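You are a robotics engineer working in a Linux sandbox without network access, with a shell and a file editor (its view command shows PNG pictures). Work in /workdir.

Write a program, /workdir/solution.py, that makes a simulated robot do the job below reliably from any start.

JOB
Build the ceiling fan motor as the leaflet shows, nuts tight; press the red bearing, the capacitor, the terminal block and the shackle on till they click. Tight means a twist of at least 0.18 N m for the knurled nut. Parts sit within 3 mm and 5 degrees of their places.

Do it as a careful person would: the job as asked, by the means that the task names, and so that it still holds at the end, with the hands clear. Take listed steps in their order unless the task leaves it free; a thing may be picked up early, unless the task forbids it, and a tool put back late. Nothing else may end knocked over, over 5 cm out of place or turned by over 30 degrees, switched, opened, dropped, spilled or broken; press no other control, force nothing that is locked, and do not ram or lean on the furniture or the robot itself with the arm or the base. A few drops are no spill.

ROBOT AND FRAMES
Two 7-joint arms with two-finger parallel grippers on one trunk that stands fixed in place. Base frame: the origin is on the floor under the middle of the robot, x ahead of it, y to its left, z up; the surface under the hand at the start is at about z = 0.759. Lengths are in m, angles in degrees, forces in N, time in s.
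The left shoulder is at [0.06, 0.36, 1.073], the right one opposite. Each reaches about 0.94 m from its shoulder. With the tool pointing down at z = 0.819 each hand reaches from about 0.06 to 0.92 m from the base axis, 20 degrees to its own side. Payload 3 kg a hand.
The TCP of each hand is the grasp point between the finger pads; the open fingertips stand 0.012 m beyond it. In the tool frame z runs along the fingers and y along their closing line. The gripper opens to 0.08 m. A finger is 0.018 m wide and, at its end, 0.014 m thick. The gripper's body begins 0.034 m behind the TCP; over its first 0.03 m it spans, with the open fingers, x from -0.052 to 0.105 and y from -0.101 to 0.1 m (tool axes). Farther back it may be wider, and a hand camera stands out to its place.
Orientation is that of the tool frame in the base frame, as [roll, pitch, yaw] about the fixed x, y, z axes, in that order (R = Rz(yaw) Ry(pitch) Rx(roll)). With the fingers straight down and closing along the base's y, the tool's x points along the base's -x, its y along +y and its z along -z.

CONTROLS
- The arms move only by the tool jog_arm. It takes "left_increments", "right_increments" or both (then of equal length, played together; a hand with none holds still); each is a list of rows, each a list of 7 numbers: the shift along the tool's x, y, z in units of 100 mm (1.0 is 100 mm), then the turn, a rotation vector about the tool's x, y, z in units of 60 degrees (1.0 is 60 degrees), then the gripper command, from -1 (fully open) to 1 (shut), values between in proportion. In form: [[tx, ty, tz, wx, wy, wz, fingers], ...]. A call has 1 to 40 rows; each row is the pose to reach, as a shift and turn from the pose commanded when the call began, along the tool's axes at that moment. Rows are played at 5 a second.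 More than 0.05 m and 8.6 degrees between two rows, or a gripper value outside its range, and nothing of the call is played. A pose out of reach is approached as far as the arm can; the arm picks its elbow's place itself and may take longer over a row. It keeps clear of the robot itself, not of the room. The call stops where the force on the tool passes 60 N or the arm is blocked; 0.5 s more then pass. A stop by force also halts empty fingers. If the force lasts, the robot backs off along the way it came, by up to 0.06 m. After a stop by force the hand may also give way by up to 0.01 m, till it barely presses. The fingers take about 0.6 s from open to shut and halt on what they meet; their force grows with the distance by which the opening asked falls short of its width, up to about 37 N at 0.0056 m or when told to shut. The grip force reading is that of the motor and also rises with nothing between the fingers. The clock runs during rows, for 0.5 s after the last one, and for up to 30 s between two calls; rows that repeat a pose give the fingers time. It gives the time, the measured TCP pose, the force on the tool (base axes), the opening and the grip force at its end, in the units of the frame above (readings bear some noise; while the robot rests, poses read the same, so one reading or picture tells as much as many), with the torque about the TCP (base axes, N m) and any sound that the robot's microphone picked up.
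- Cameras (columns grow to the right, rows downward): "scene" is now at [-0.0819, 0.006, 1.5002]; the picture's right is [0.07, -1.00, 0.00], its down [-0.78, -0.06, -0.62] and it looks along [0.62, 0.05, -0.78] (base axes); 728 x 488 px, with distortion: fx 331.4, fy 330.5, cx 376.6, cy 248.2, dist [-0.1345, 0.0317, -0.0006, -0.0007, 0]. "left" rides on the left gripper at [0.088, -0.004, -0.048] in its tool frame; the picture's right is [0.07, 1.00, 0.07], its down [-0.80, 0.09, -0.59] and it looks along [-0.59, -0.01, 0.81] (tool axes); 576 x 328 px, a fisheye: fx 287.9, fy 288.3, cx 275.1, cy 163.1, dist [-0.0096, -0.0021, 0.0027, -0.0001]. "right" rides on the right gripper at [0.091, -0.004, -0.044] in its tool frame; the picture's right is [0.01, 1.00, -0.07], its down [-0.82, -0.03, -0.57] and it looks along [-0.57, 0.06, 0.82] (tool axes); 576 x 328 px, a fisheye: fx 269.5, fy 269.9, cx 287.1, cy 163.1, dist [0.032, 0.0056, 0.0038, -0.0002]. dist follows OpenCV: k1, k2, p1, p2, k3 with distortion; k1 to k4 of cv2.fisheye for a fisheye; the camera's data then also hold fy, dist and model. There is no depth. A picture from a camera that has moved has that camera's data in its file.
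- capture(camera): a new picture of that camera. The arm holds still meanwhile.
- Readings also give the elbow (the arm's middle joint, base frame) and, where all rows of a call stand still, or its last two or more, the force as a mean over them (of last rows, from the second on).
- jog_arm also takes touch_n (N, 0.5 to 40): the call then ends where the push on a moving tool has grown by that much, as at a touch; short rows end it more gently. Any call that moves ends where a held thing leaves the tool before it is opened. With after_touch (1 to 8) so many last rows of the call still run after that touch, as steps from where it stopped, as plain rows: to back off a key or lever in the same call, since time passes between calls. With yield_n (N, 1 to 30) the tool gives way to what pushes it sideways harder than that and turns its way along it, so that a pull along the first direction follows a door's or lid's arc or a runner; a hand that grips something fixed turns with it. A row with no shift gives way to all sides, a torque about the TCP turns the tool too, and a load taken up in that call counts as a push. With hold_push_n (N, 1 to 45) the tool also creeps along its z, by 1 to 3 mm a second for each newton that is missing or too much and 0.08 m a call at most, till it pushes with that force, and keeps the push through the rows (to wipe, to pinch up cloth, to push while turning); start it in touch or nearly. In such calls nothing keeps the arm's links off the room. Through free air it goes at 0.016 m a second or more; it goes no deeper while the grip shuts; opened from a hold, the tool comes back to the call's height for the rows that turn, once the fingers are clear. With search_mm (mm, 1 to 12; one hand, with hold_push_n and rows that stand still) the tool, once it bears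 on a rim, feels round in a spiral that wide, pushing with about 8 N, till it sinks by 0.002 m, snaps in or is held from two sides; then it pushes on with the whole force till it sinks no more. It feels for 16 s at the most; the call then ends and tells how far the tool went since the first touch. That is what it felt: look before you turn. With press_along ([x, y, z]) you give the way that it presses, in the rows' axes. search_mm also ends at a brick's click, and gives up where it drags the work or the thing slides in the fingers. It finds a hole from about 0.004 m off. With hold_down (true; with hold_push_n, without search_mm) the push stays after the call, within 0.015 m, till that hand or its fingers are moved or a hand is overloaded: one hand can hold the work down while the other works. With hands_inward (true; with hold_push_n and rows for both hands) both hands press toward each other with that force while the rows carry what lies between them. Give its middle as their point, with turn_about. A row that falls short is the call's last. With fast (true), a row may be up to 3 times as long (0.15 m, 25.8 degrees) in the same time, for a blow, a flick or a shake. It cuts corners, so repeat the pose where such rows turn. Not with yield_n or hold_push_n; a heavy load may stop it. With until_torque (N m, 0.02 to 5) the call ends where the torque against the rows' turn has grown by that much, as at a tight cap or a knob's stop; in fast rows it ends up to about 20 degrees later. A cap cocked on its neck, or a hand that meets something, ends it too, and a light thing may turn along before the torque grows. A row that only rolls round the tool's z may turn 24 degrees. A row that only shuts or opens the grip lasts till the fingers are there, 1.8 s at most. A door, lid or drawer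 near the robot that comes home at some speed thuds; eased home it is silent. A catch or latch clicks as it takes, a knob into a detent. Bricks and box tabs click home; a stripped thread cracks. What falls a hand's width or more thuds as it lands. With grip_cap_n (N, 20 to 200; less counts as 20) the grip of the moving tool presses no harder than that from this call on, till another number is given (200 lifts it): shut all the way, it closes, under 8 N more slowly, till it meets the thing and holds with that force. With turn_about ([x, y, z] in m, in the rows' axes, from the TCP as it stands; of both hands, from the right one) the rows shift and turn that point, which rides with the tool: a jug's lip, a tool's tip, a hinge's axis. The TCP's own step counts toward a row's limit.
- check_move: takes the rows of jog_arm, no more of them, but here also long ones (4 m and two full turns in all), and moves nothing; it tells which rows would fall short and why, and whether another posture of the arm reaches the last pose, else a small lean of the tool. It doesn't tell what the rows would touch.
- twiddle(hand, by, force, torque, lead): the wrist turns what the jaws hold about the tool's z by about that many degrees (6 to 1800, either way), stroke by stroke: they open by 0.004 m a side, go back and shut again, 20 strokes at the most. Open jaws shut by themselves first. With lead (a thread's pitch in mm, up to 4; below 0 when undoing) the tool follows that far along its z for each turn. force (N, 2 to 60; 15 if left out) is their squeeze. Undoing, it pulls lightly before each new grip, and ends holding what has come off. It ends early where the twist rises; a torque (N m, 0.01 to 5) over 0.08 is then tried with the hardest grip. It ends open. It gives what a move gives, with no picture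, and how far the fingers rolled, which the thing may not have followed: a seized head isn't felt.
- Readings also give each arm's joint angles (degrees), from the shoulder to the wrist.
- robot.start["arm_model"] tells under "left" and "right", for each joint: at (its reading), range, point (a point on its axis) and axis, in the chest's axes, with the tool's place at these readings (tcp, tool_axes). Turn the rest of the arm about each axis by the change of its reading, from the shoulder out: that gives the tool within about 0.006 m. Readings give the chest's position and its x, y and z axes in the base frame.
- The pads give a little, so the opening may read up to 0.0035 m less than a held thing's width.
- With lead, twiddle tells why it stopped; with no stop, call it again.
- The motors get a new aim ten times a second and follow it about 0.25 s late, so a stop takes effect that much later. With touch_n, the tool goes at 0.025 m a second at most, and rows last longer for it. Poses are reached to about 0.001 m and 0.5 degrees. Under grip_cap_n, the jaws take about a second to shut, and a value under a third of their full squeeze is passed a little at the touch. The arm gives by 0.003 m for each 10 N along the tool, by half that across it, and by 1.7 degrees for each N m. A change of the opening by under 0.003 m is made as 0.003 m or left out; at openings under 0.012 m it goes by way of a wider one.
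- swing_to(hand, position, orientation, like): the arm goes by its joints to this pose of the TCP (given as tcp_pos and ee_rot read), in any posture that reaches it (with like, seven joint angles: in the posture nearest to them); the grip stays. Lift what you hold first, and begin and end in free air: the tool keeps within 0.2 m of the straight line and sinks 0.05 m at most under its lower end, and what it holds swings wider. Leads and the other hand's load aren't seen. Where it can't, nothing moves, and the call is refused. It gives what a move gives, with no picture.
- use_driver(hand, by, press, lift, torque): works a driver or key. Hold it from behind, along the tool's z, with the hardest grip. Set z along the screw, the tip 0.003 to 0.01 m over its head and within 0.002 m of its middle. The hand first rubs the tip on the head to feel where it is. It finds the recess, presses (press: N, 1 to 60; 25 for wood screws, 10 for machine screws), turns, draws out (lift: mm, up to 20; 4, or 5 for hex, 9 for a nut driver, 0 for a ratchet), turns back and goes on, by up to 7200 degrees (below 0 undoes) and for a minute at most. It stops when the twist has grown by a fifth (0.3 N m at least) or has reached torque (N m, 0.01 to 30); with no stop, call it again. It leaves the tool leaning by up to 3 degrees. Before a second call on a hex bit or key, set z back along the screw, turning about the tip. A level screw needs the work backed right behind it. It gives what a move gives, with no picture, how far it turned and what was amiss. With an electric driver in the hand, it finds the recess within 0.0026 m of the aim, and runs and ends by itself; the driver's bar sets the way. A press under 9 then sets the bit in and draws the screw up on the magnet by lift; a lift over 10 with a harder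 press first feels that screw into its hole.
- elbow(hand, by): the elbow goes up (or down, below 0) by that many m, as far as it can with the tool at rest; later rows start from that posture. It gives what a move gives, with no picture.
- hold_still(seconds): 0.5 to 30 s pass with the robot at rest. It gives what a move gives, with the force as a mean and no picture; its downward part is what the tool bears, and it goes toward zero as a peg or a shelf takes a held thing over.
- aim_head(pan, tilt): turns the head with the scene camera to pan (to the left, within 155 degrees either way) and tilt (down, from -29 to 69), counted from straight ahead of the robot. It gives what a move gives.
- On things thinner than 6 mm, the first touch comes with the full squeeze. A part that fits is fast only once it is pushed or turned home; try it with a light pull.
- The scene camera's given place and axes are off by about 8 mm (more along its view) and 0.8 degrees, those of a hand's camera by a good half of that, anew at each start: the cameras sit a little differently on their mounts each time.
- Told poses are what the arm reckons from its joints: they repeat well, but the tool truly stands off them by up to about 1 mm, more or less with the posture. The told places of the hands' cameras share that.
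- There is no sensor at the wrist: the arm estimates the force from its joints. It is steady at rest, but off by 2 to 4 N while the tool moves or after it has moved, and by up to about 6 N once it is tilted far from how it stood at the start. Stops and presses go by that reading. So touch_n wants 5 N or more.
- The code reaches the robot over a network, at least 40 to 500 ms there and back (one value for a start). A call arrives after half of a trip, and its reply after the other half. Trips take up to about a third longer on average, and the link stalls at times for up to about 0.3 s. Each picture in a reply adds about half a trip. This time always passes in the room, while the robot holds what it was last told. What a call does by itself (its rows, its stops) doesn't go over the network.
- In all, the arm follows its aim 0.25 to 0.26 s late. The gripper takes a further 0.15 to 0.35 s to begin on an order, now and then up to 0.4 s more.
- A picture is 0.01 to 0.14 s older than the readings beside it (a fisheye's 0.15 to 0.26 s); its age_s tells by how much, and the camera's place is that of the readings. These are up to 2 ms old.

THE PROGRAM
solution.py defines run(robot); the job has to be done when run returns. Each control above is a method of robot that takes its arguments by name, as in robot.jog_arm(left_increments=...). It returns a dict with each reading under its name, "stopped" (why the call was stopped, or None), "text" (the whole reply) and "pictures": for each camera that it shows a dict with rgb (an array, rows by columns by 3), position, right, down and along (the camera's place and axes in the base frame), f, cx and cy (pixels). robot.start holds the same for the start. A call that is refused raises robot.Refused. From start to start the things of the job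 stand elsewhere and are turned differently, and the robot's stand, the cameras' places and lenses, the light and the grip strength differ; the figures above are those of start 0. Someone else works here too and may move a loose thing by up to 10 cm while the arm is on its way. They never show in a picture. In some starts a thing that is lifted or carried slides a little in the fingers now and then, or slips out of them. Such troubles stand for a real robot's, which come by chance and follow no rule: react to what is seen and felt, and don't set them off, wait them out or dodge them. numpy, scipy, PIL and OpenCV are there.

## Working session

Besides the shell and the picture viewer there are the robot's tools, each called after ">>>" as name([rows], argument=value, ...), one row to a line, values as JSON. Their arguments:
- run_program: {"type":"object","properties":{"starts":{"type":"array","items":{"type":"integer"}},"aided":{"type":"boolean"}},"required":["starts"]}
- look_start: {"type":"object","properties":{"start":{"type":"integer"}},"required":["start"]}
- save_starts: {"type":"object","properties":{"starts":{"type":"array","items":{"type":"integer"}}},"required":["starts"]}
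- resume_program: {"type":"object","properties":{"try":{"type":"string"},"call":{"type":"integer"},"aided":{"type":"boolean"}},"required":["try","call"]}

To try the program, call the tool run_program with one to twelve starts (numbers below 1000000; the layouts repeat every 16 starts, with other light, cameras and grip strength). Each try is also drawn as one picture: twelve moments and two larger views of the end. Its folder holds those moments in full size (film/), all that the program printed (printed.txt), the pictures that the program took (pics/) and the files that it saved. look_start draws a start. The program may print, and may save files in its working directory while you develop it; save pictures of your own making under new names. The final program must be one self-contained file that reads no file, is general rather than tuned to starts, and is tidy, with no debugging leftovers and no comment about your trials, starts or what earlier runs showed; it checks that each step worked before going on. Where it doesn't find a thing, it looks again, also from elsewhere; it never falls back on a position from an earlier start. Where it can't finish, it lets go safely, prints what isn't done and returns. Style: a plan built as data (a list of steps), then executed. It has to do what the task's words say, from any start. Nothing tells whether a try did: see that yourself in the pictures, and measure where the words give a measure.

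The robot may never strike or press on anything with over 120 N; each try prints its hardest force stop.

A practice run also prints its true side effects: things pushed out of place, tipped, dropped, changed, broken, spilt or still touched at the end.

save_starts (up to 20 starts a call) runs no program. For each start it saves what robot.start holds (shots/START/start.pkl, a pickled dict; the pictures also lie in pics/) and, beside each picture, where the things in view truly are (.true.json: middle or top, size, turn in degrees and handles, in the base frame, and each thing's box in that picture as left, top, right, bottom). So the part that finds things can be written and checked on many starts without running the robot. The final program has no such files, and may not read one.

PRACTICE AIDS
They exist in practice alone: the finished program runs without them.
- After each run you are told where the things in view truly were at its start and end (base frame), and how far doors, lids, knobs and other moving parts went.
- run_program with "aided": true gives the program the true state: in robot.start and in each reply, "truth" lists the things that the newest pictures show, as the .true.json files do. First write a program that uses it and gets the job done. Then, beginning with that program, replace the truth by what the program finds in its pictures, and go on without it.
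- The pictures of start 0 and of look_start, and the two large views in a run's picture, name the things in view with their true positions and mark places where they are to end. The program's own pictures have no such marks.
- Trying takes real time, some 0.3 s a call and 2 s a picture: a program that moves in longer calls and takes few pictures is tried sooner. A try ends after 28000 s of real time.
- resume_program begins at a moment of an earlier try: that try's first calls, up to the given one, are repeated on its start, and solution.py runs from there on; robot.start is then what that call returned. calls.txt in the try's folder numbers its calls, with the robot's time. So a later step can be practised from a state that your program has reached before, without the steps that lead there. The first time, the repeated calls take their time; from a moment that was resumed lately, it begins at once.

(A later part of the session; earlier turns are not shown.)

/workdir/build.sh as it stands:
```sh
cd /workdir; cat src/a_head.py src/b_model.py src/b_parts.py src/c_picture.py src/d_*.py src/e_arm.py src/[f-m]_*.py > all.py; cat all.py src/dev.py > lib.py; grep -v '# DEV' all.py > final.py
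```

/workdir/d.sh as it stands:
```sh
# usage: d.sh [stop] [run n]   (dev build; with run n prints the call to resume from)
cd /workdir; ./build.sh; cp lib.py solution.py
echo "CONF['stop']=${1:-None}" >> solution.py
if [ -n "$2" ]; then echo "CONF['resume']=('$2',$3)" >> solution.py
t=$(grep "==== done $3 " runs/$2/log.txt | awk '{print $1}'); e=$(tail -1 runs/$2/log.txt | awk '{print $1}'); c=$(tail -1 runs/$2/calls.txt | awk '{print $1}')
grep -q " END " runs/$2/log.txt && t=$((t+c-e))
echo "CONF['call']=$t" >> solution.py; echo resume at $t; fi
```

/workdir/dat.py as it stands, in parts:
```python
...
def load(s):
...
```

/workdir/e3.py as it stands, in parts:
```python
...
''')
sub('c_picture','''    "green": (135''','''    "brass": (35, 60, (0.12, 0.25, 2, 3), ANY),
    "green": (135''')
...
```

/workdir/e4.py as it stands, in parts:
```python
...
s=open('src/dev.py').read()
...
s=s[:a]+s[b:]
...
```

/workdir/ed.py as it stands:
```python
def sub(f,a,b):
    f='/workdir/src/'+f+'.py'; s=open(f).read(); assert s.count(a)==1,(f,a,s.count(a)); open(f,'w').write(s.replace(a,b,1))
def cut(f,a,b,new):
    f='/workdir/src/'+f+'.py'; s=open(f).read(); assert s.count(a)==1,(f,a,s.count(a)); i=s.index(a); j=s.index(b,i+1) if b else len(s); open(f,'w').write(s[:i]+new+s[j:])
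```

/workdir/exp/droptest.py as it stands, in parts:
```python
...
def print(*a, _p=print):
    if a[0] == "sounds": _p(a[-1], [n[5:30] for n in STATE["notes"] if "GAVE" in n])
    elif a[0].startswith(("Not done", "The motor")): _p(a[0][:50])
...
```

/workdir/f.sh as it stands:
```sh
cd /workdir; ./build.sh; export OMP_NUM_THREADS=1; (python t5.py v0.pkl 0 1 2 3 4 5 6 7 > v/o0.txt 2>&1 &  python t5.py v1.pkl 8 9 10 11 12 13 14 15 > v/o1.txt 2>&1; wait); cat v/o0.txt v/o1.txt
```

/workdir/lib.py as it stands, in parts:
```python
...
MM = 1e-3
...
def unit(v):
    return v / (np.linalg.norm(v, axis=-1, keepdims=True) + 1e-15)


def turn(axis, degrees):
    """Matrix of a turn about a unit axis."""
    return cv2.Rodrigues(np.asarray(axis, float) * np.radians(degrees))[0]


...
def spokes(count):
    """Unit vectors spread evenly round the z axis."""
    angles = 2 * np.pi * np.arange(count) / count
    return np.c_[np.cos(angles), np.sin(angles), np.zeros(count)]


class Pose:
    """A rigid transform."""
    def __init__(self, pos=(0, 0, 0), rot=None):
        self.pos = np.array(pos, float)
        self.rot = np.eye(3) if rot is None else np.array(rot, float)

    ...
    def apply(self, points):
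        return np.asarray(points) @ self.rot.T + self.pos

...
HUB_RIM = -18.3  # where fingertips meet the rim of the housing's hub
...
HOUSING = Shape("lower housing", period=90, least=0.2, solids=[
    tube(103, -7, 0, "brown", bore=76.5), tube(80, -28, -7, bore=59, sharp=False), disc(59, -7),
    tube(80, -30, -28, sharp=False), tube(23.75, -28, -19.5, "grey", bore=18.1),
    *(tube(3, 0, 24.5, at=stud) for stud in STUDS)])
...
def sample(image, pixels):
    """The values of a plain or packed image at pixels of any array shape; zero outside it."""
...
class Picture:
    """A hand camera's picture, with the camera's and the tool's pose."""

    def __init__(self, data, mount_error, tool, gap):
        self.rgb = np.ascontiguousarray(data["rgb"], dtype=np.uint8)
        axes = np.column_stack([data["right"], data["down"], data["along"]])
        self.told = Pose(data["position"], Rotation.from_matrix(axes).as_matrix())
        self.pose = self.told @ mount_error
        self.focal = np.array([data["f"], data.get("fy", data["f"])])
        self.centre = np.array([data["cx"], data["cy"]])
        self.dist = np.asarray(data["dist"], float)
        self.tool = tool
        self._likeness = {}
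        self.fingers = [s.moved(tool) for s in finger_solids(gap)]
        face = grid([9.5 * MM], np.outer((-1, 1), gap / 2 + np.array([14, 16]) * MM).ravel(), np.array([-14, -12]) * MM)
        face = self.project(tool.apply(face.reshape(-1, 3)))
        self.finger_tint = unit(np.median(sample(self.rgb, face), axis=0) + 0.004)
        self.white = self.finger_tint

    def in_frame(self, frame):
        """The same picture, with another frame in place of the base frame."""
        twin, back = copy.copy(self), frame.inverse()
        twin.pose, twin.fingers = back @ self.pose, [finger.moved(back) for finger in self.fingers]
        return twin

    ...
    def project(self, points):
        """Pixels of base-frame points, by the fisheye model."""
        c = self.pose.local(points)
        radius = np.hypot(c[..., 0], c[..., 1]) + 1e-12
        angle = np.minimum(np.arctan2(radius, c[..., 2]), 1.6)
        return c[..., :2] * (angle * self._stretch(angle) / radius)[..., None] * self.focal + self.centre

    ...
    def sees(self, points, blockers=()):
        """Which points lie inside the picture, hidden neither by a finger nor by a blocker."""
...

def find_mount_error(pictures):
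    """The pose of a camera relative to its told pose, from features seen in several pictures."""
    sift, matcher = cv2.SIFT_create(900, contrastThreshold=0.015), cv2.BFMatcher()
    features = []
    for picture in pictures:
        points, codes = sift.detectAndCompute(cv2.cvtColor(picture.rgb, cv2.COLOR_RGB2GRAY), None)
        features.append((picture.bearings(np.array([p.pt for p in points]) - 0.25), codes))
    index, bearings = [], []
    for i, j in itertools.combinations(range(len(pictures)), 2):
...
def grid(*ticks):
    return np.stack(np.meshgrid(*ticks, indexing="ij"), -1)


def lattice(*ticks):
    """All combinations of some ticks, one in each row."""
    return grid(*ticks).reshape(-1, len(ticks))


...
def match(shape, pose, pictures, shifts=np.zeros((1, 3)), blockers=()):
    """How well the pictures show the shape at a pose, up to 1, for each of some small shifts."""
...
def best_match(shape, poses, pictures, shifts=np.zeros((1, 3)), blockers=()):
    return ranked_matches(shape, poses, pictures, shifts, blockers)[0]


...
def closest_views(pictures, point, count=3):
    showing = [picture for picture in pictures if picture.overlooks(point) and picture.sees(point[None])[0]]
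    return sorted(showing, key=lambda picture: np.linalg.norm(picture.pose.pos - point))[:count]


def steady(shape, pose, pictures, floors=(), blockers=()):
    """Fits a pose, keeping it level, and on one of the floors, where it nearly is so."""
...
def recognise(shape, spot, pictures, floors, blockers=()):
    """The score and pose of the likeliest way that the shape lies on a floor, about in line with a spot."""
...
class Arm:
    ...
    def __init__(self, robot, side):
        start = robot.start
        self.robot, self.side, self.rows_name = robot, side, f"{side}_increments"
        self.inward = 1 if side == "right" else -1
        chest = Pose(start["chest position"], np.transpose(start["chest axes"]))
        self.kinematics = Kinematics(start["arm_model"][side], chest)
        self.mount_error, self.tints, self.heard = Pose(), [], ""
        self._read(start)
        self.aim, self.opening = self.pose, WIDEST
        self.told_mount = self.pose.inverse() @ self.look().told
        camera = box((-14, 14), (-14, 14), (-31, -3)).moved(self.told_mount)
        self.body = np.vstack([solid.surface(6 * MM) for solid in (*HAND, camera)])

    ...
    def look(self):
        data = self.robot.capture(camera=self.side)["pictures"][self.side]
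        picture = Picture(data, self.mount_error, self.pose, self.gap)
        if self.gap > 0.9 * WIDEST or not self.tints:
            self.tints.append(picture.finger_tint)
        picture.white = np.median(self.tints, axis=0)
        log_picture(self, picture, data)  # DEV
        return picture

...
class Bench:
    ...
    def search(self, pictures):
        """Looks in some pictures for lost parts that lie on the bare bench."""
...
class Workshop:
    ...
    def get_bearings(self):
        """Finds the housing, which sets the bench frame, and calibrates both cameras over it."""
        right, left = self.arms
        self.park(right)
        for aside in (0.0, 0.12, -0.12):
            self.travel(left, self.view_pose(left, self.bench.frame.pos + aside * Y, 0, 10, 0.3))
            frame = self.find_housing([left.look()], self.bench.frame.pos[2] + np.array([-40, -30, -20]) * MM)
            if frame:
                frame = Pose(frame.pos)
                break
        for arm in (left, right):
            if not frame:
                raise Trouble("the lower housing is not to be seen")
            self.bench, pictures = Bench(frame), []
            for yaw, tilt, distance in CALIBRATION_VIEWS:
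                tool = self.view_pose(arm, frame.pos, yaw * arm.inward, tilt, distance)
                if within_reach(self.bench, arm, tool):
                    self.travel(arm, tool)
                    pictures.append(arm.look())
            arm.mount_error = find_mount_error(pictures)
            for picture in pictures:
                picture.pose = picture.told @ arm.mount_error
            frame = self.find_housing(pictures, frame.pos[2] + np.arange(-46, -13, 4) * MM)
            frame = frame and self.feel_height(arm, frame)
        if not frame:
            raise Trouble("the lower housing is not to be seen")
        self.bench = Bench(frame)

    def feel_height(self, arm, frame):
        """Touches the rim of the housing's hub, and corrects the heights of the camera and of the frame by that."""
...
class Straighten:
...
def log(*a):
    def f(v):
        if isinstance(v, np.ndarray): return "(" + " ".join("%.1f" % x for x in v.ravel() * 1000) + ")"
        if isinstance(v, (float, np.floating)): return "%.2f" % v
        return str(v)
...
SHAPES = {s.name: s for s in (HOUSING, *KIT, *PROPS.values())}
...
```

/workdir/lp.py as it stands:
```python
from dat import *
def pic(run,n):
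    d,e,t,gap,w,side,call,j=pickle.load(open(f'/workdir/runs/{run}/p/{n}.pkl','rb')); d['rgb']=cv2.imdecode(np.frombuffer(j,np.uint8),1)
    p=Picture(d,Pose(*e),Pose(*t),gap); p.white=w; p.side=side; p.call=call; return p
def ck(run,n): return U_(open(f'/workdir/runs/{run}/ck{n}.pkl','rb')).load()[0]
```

View /workdir/v/a.png

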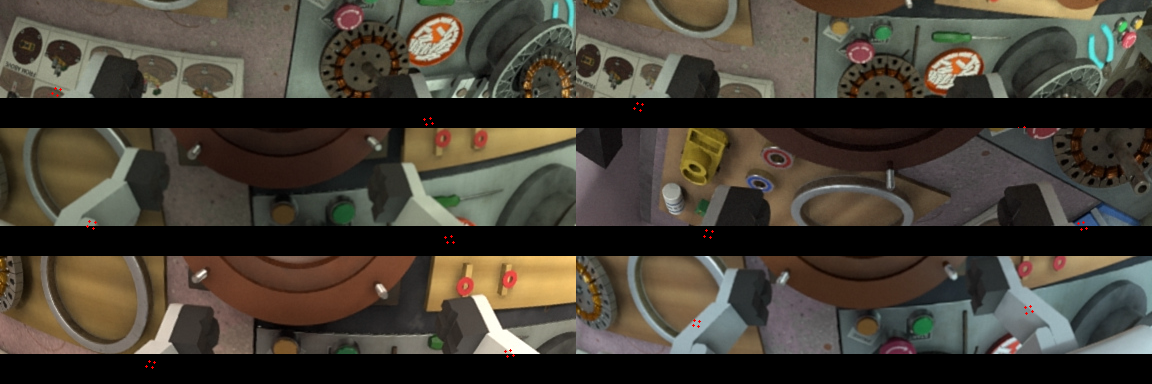

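```bash
cd /workdir; cat > t86.py <<'E'
from lp import *
import glob,re,sys
res=[]
for r in sorted(glob.glob('runs/04[589]_*'))[int(sys.argv[1])::2]:
    r=r[5:]; s=ck(r,1); f=s.bench.frame; W={}; out=r
    for k,side in enumerate(('right','left')):
        ps=[p for p in (pic(r,n) for n in range(4,31 if r.endswith('88') else 20)) if p.side==side][-8:]
        for p in ps: p.pose=p.told@s.arms[k].mount_error; p.white=np.ones(3)
        W[side]=np.median([unit(np.median(sample(p.rgb,p.project(f.apply(21*MM*spokes(24)-19.5*MM*Z))),0)) for p in ps],0)*(1.06,1,0.965)
        out+=' %.2f'%match(HOUSING,steady(HOUSING,f,ps),closest_views(ps,f.pos))[0]
    p=pic(r,3); p.white=np.ones(3); t=np.arange(-10,11,1)*MM
    out+=' first %.2f'%match(HOUSING,steady(HOUSING,best_match(HOUSING,[f],[p],lattice(t,t,t[::2]*2))[1],[p]),[p])[0]
    print(out,flush=True)
    for l in open(f'runs/{r}/log.txt'):
        m=re.search(r'p(\d+) examine ([a-z ]+) ([\d.]+) \(([-\d. ]+)\) tilt ([\d.]+) yaw ([-\d.]+)',l)
        if not m or float(m[3])<0.2: continue
        n=int(m[1]); sh=SHAPES[m[2]]; mid=np.array(m[4].split(),float)*MM
        ps=[pic(r,n-1),pic(r,n)]
        if float(m[5])<1: rot=turn(Z,float(m[6])); pose=Pose(mid-rot@sh.middle,rot)
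        else: pose=recognise(sh,mid,ps,s.bench.floors)[1]
        a=match(sh,pose,ps)[0]
        for p in ps: p.white=W[p.side]; p._likeness={}
        res.append((r,n,sh.name,a,match(sh,pose,ps)[0]))
pickle.dump(res,open('v/w%s.pkl'%sys.argv[1],'wb'))
E
export OMP_NUM_THREADS=1; (python t86.py 0 > o1.txt 2>&1 & python t86.py 1 > o2.txt 2>&1; wait); cat o1.txt o2.txt | sort -k5 -n | head -8; python - <<'E'
import pickle,numpy as np
R=pickle.load(open('/workdir/v/w0.pkl','rb'))+pickle.load(open('/workdir/v/w1.pkl','rb'))
for nm in sorted({x[2] for x in R}):
    a=np.array([x[3:] for x in R if x[2]==nm]); print('%-15s'%nm,len(a),'mean',a.mean(0).round(3),'low',np.sort(a[:,0])[:3].round(2),np.sort(a[:,1])[:3].round(2),'worst change',(a[:,1]-a[:,0]).min().round(2),(a[:,1]-a[:,0]).max().round(2))
E
```

```text
045_start56 0.59 0.60 first 0.35
045_start58 0.55 0.52 first 0.51
049_start85 0.60 0.52 first 0.51
048_start65 0.61 0.59 first 0.52
049_start88 0.65 0.54 first 0.52
048_start73 0.58 0.57 first 0.53
049_start73 0.59 0.59 first 0.53
048_start71 0.62 0.59 first 0.54
blue bearing    35 mean [0.715 0.715] low [0.62 0.62 0.65] [0.62 0.62 0.65] worst change 0.0 0.0
brass spacer    37 mean [0.669 0.67 ] low [0.51 0.55 0.58] [0.51 0.55 0.57] worst change -0.01 0.01
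capacitor       46 mean [0.579 0.571] low [0.44 0.46 0.48] [0.43 0.44 0.46] worst change -0.03 0.01
carrier         19 mean [0.622 0.629] low [0.49 0.49 0.52] [0.5  0.51 0.51] worst change -0.01 0.03
collar          21 mean [0.635 0.631] low [0.3  0.48 0.52] [0.31 0.48 0.53] worst change -0.02 0.01
nut             146 mean [0.502 0.507] low [0.15 0.21 0.32] [0.15 0.21 0.32] worst change -0.0 0.12
red bearing     39 mean [0.69  0.689] low [0.56 0.59 0.6 ] [0.58 0.59 0.6 ] worst change -0.02 0.01
rotor ring      43 mean [0.656 0.667] low [0.24 0.51 0.56] [0.25 0.55 0.59] worst change -0.01 0.18
shackle         42 mean [0.501 0.499] low [0.38 0.42 0.42] [0.38 0.41 0.42] worst change -0.01 0.0
stator          39 mean [0.383 0.385] low [0.25 0.28 0.29] [0.25 0.28 0.29] worst change -0.0 0.1
terminal block  26 mean [0.617 0.614] low [0.31 0.47 0.47] [0.31 0.45 0.47] worst change -0.02 0.01
upper cover     36 mean [0.623 0.599] low [0.49 0.52 0.53] [0.45 0.48 0.48] worst change -0.07 0.07
washer          152 mean [0.618 0.615] low [0.21 0.24 0.26] [0.2  0.24 0.26] worst change -0.02 0.02
```

```bash
cd /workdir; cat > e5.py <<'E'
from ed import *
sub('c_picture','def __init__(self, data, mount_error, tool, gap):','def __init__(self, data, mount_error, tool, gap, white):')
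sub('c_picture','''        self.tool = tool
''','''        self.tool, self.white = tool, white
''')
cut('c_picture','        face = grid([9.5 * MM]','\n    def in_frame','')
sub('c_picture','''def find_mount_error(pictures):''','''def find_white(pictures, housing):
    """How white looks to a camera, going by the steel rim of the housing's hub, which is a little bluish."""
    rim = housing.apply((21 * spokes(24) + HUB_RIM * Z) * MM)
    tints = [unit(np.median(sample(picture.rgb, picture.project(rim)), axis=0) + 0.004) for picture in pictures]
    return np.median(tints, axis=0) * (1.055, 1, 0.97)


def find_mount_error(pictures):''')
sub('e_arm','self.mount_error, self.tints, self.heard = Pose(), [], ""','self.mount_error, self.white, self.heard = Pose(), np.ones(3), ""')
cut('e_arm','        picture = Picture(data,','        log_picture','''        picture = Picture(data, self.mount_error, self.pose, self.gap, self.white)
''')
sub('h_shop','''            frame = frame and self.feel_height(arm, frame)
''','''            if frame:
                arm.white = find_white(pictures, frame)
                frame = self.feel_height(arm, frame)
''')
E
PYTHONPATH=. python e5.py; sed -i 's/Pose(\*t),gap); p.white=w;/Pose(*t),gap,w);/' lp.py; ./d.sh None; grep -n "tint" lib.py | grep -v "tints = \[\|shiny\|total +=\|median(tints"; cat t5.py; grep -n "finger_tint\|Picture(" dat.py t66.py
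```

```text
from t4 import *
import sys,time
res={}
for s in map(int,sys.argv[2:]):
    P,B,T=load(s); t0=time.time(); W=[p for p in P if p.tag=='wide']
    b=Bench(B); b.search(W); out=[]
    for nm,sh in NAMES.items():
        def lab(p):
            d=[np.linalg.norm(p.apply(sh.middle)-t['centre']) for t in T if t['name']==nm]
            return '?' if not d else '*' if min(d)<.0025 else '~' if min(d)<.012 else 'x'
        f=sorted(FINDS[sh.name],key=lambda f:-f[0]); n=4 if sh in(NUT,WASHER) else 1
        got=''.join(lab(p.pose) if p.pose else '-' for p in b.parts if p.shape is sh)
        out.append('%s%s%02d/%02d'%(sh.name[:3],got,f[n-1][0]*100 if len(f)>=n else 0,f[n][0]*100 if len(f)>n else 0))
    print('%2d'%s,' '.join(out),'%.0fs'%(time.time()-t0),flush=True); res[s]=[(p.shape.name,p.pose) for p in b.parts]
pickle.dump(res,open(sys.argv[1],'wb'))
dat.py:6:        q=Picture(p['data'],Pose(*d['err'][p['side']]),Pose(*p['tool']),p['gap']); q.tag=p['tag']; q.side=p['side']; P.append(q)
dat.py:8:        w=np.median([p.finger_tint for p in P if p.side==side],0)
```

```bash
cd /workdir; sed -n 1,16p dat.py
```

```text
import pickle,numpy as np,cv2
from lib import *
def load(s):
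    d=pickle.load(open(f'data/s{s}.pkl','rb')); P=[]
    for p in d['pics']:
        q=Picture(p['data'],Pose(*d['err'][p['side']]),Pose(*p['tool']),p['gap']); q.tag=p['tag']; q.side=p['side']; P.append(q)
    for side in ('left','right'):
        w=np.median([p.finger_tint for p in P if p.side==side],0)
        for p in P:
            if p.side==side: p.white=np.float32(w)
    return P,Pose(*pickle.load(open('data/B.pkl','rb'))[s]),list(d['truth'].values())
class V:
    def __init__(s,p,pt,half,n,gain=1):
        o=p.pose.pos; a=np.array(pt)-o; d=np.linalg.norm(a); a/=d
        r=unit(np.cross(a,Z)) if a[2]>-0.97 else unit(np.cross(a,X)); dn=np.cross(a,r); s.f=n/2*d/half; s.c=n/2-.5; s.pose=Pose(o,np.c_[r,dn,a])
        u,v=np.meshgrid(np.arange(n),np.arange(n))
```

```bash
cd /workdir; python - <<'E'
s=open('dat.py').read()
s=s.replace("p['gap']); q.tag","p['gap'],np.ones(3)); q.tag")
s=s.replace("w=np.median([p.finger_tint for p in P if p.side==side],0)","B=Pose(*pickle.load(open('data/B.pkl','rb'))[s]); w=find_white([p for p in P if p.side==side and np.linalg.norm(p.pose.pos-B.pos)<0.32 and p.sees(B.apply(30*MM*spokes(8)-20*MM*Z)).all()],B)")
open('dat.py','w').write(s)
E
cat v/o0.txt v/o1.txt > v/old_f.txt; sh f.sh > v/new_f.txt; grep -c . v/old_f.txt; grep -E "[a-z]{3}[*~]*[-x]" v/old_f.txt | cut -c1-200; echo; cat v/new_f.txt | cut -c1-200
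```

```text
16
10 rot*71/11 sta*29/07 bra*65/28 blu*70/23 upp*65/03 was***x38/21 col*58/25 car*56/15 red*57/39 nut****38/22 cap?56/56 ter?46/46 sha?38/23 35s

 0 rot*79/08 sta*39/05 bra*47/43 blu*75/27 upp*72/05 was****44/16 col*67/34 car*60/07 red*58/12 nut****64/33 cap*46/14 ter?51/29 sha?45/40 34s
 1 rot*70/09 sta*37/05 bra*66/31 blu*73/12 upp*72/05 was****42/11 col*45/24 car*57/07 red*55/12 nut****55/38 cap*36/13 ter*46/19 sha?28/27 34s
 2 rot*76/12 sta*39/05 bra*41/34 blu*76/23 upp*53/04 was****35/18 col*69/46 car*62/05 red*68/10 nut****54/26 cap?43/43 ter?56/19 sha?44/33 34s
 3 rot*82/13 sta*38/06 bra*62/42 blu*77/18 upp*51/05 was****43/17 col*63/25 car*64/06 red*57/12 nut****57/50 cap*42/42 ter?53/31 sha?40/25 35s
 4 rot*74/11 sta*33/07 bra*63/30 blu*78/21 upp~60/04 was****47/13 col*68/29 car*61/07 red*50/14 nut***~59/31 cap?59/18 ter?57/26 sha?40/30 37s
 5 rot*76/10 sta*28/06 bra*64/44 blu*75/10 upp*60/08 was****31/21 col*63/24 car*59/08 red*61/07 nut****50/48 cap*30/11 ter?50/30 sha?41/27 33s
 6 rot*79/12 sta*40/05 bra*49/36 blu*76/19 upp*38/05 was****36/15 col*70/40 car*62/06 red*56/10 nut****59/52 cap?51/51 ter?56/18 sha?46/38 33s
 7 rot*75/14 sta*33/04 bra*47/29 blu*73/23 upp*61/06 was****37/17 col*67/22 car*54/09 red*57/11 nut****57/50 cap*38/38 ter*49/27 sha*39/26 43s
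 8 rot~72/14 sta*34/06 bra*55/47 blu*77/23 upp*63/05 was~***45/19 col*57/21 car*58/06 red*67/13 nut****61/35 cap?47/12 ter?53/19 sha?43/26 32s
 9 rot*79/13 sta*38/06 bra*52/44 blu*77/22 upp*62/08 was****53/15 col*71/28 car*58/05 red*59/15 nut****57/31 cap*52/52 ter?60/20 sha?46/30 34s
10 rot*71/12 sta*29/04 bra*64/27 blu*70/24 upp*66/05 was***x36/20 col*59/25 car*55/14 red*56/37 nut****41/22 cap?56/56 ter?47/45 sha?38/22 30s
11 rot*77/15 sta*42/06 bra*76/34 blu*77/20 upp*73/07 was****50/16 col*72/28 car*62/08 red*65/12 nut****52/36 cap*52/52 ter?51/26 sha?45/32 32s
12 rot*75/11 sta*36/07 bra*62/39 blu*74/26 upp*53/04 was****46/18 col*68/26 car*48/07 red*66/10 nut****43/29 cap?48/41 ter?55/29 sha?44/29 37s
13 rot*76/13 sta*31/07 bra*43/38 blu*71/22 upp*60/05 was****54/11 col*62/37 car*50/05 red*45/14 nut****54/53 cap?36/35 ter?44/20 sha?34/32 32s
14 rot*71/12 sta*30/05 bra*57/31 blu*74/19 upp*71/06 was****52/18 col*66/29 car*55/08 red*64/14 nut****54/33 cap?52/12 ter?54/22 sha?44/28 33s
15 rot*77/16 sta*34/04 bra*61/26 blu*74/08 upp*50/05 was****42/16 col*74/24 car*57/05 red*63/15 nut****49/48 cap?26/12 ter?49/22 sha?47/23 39s
```

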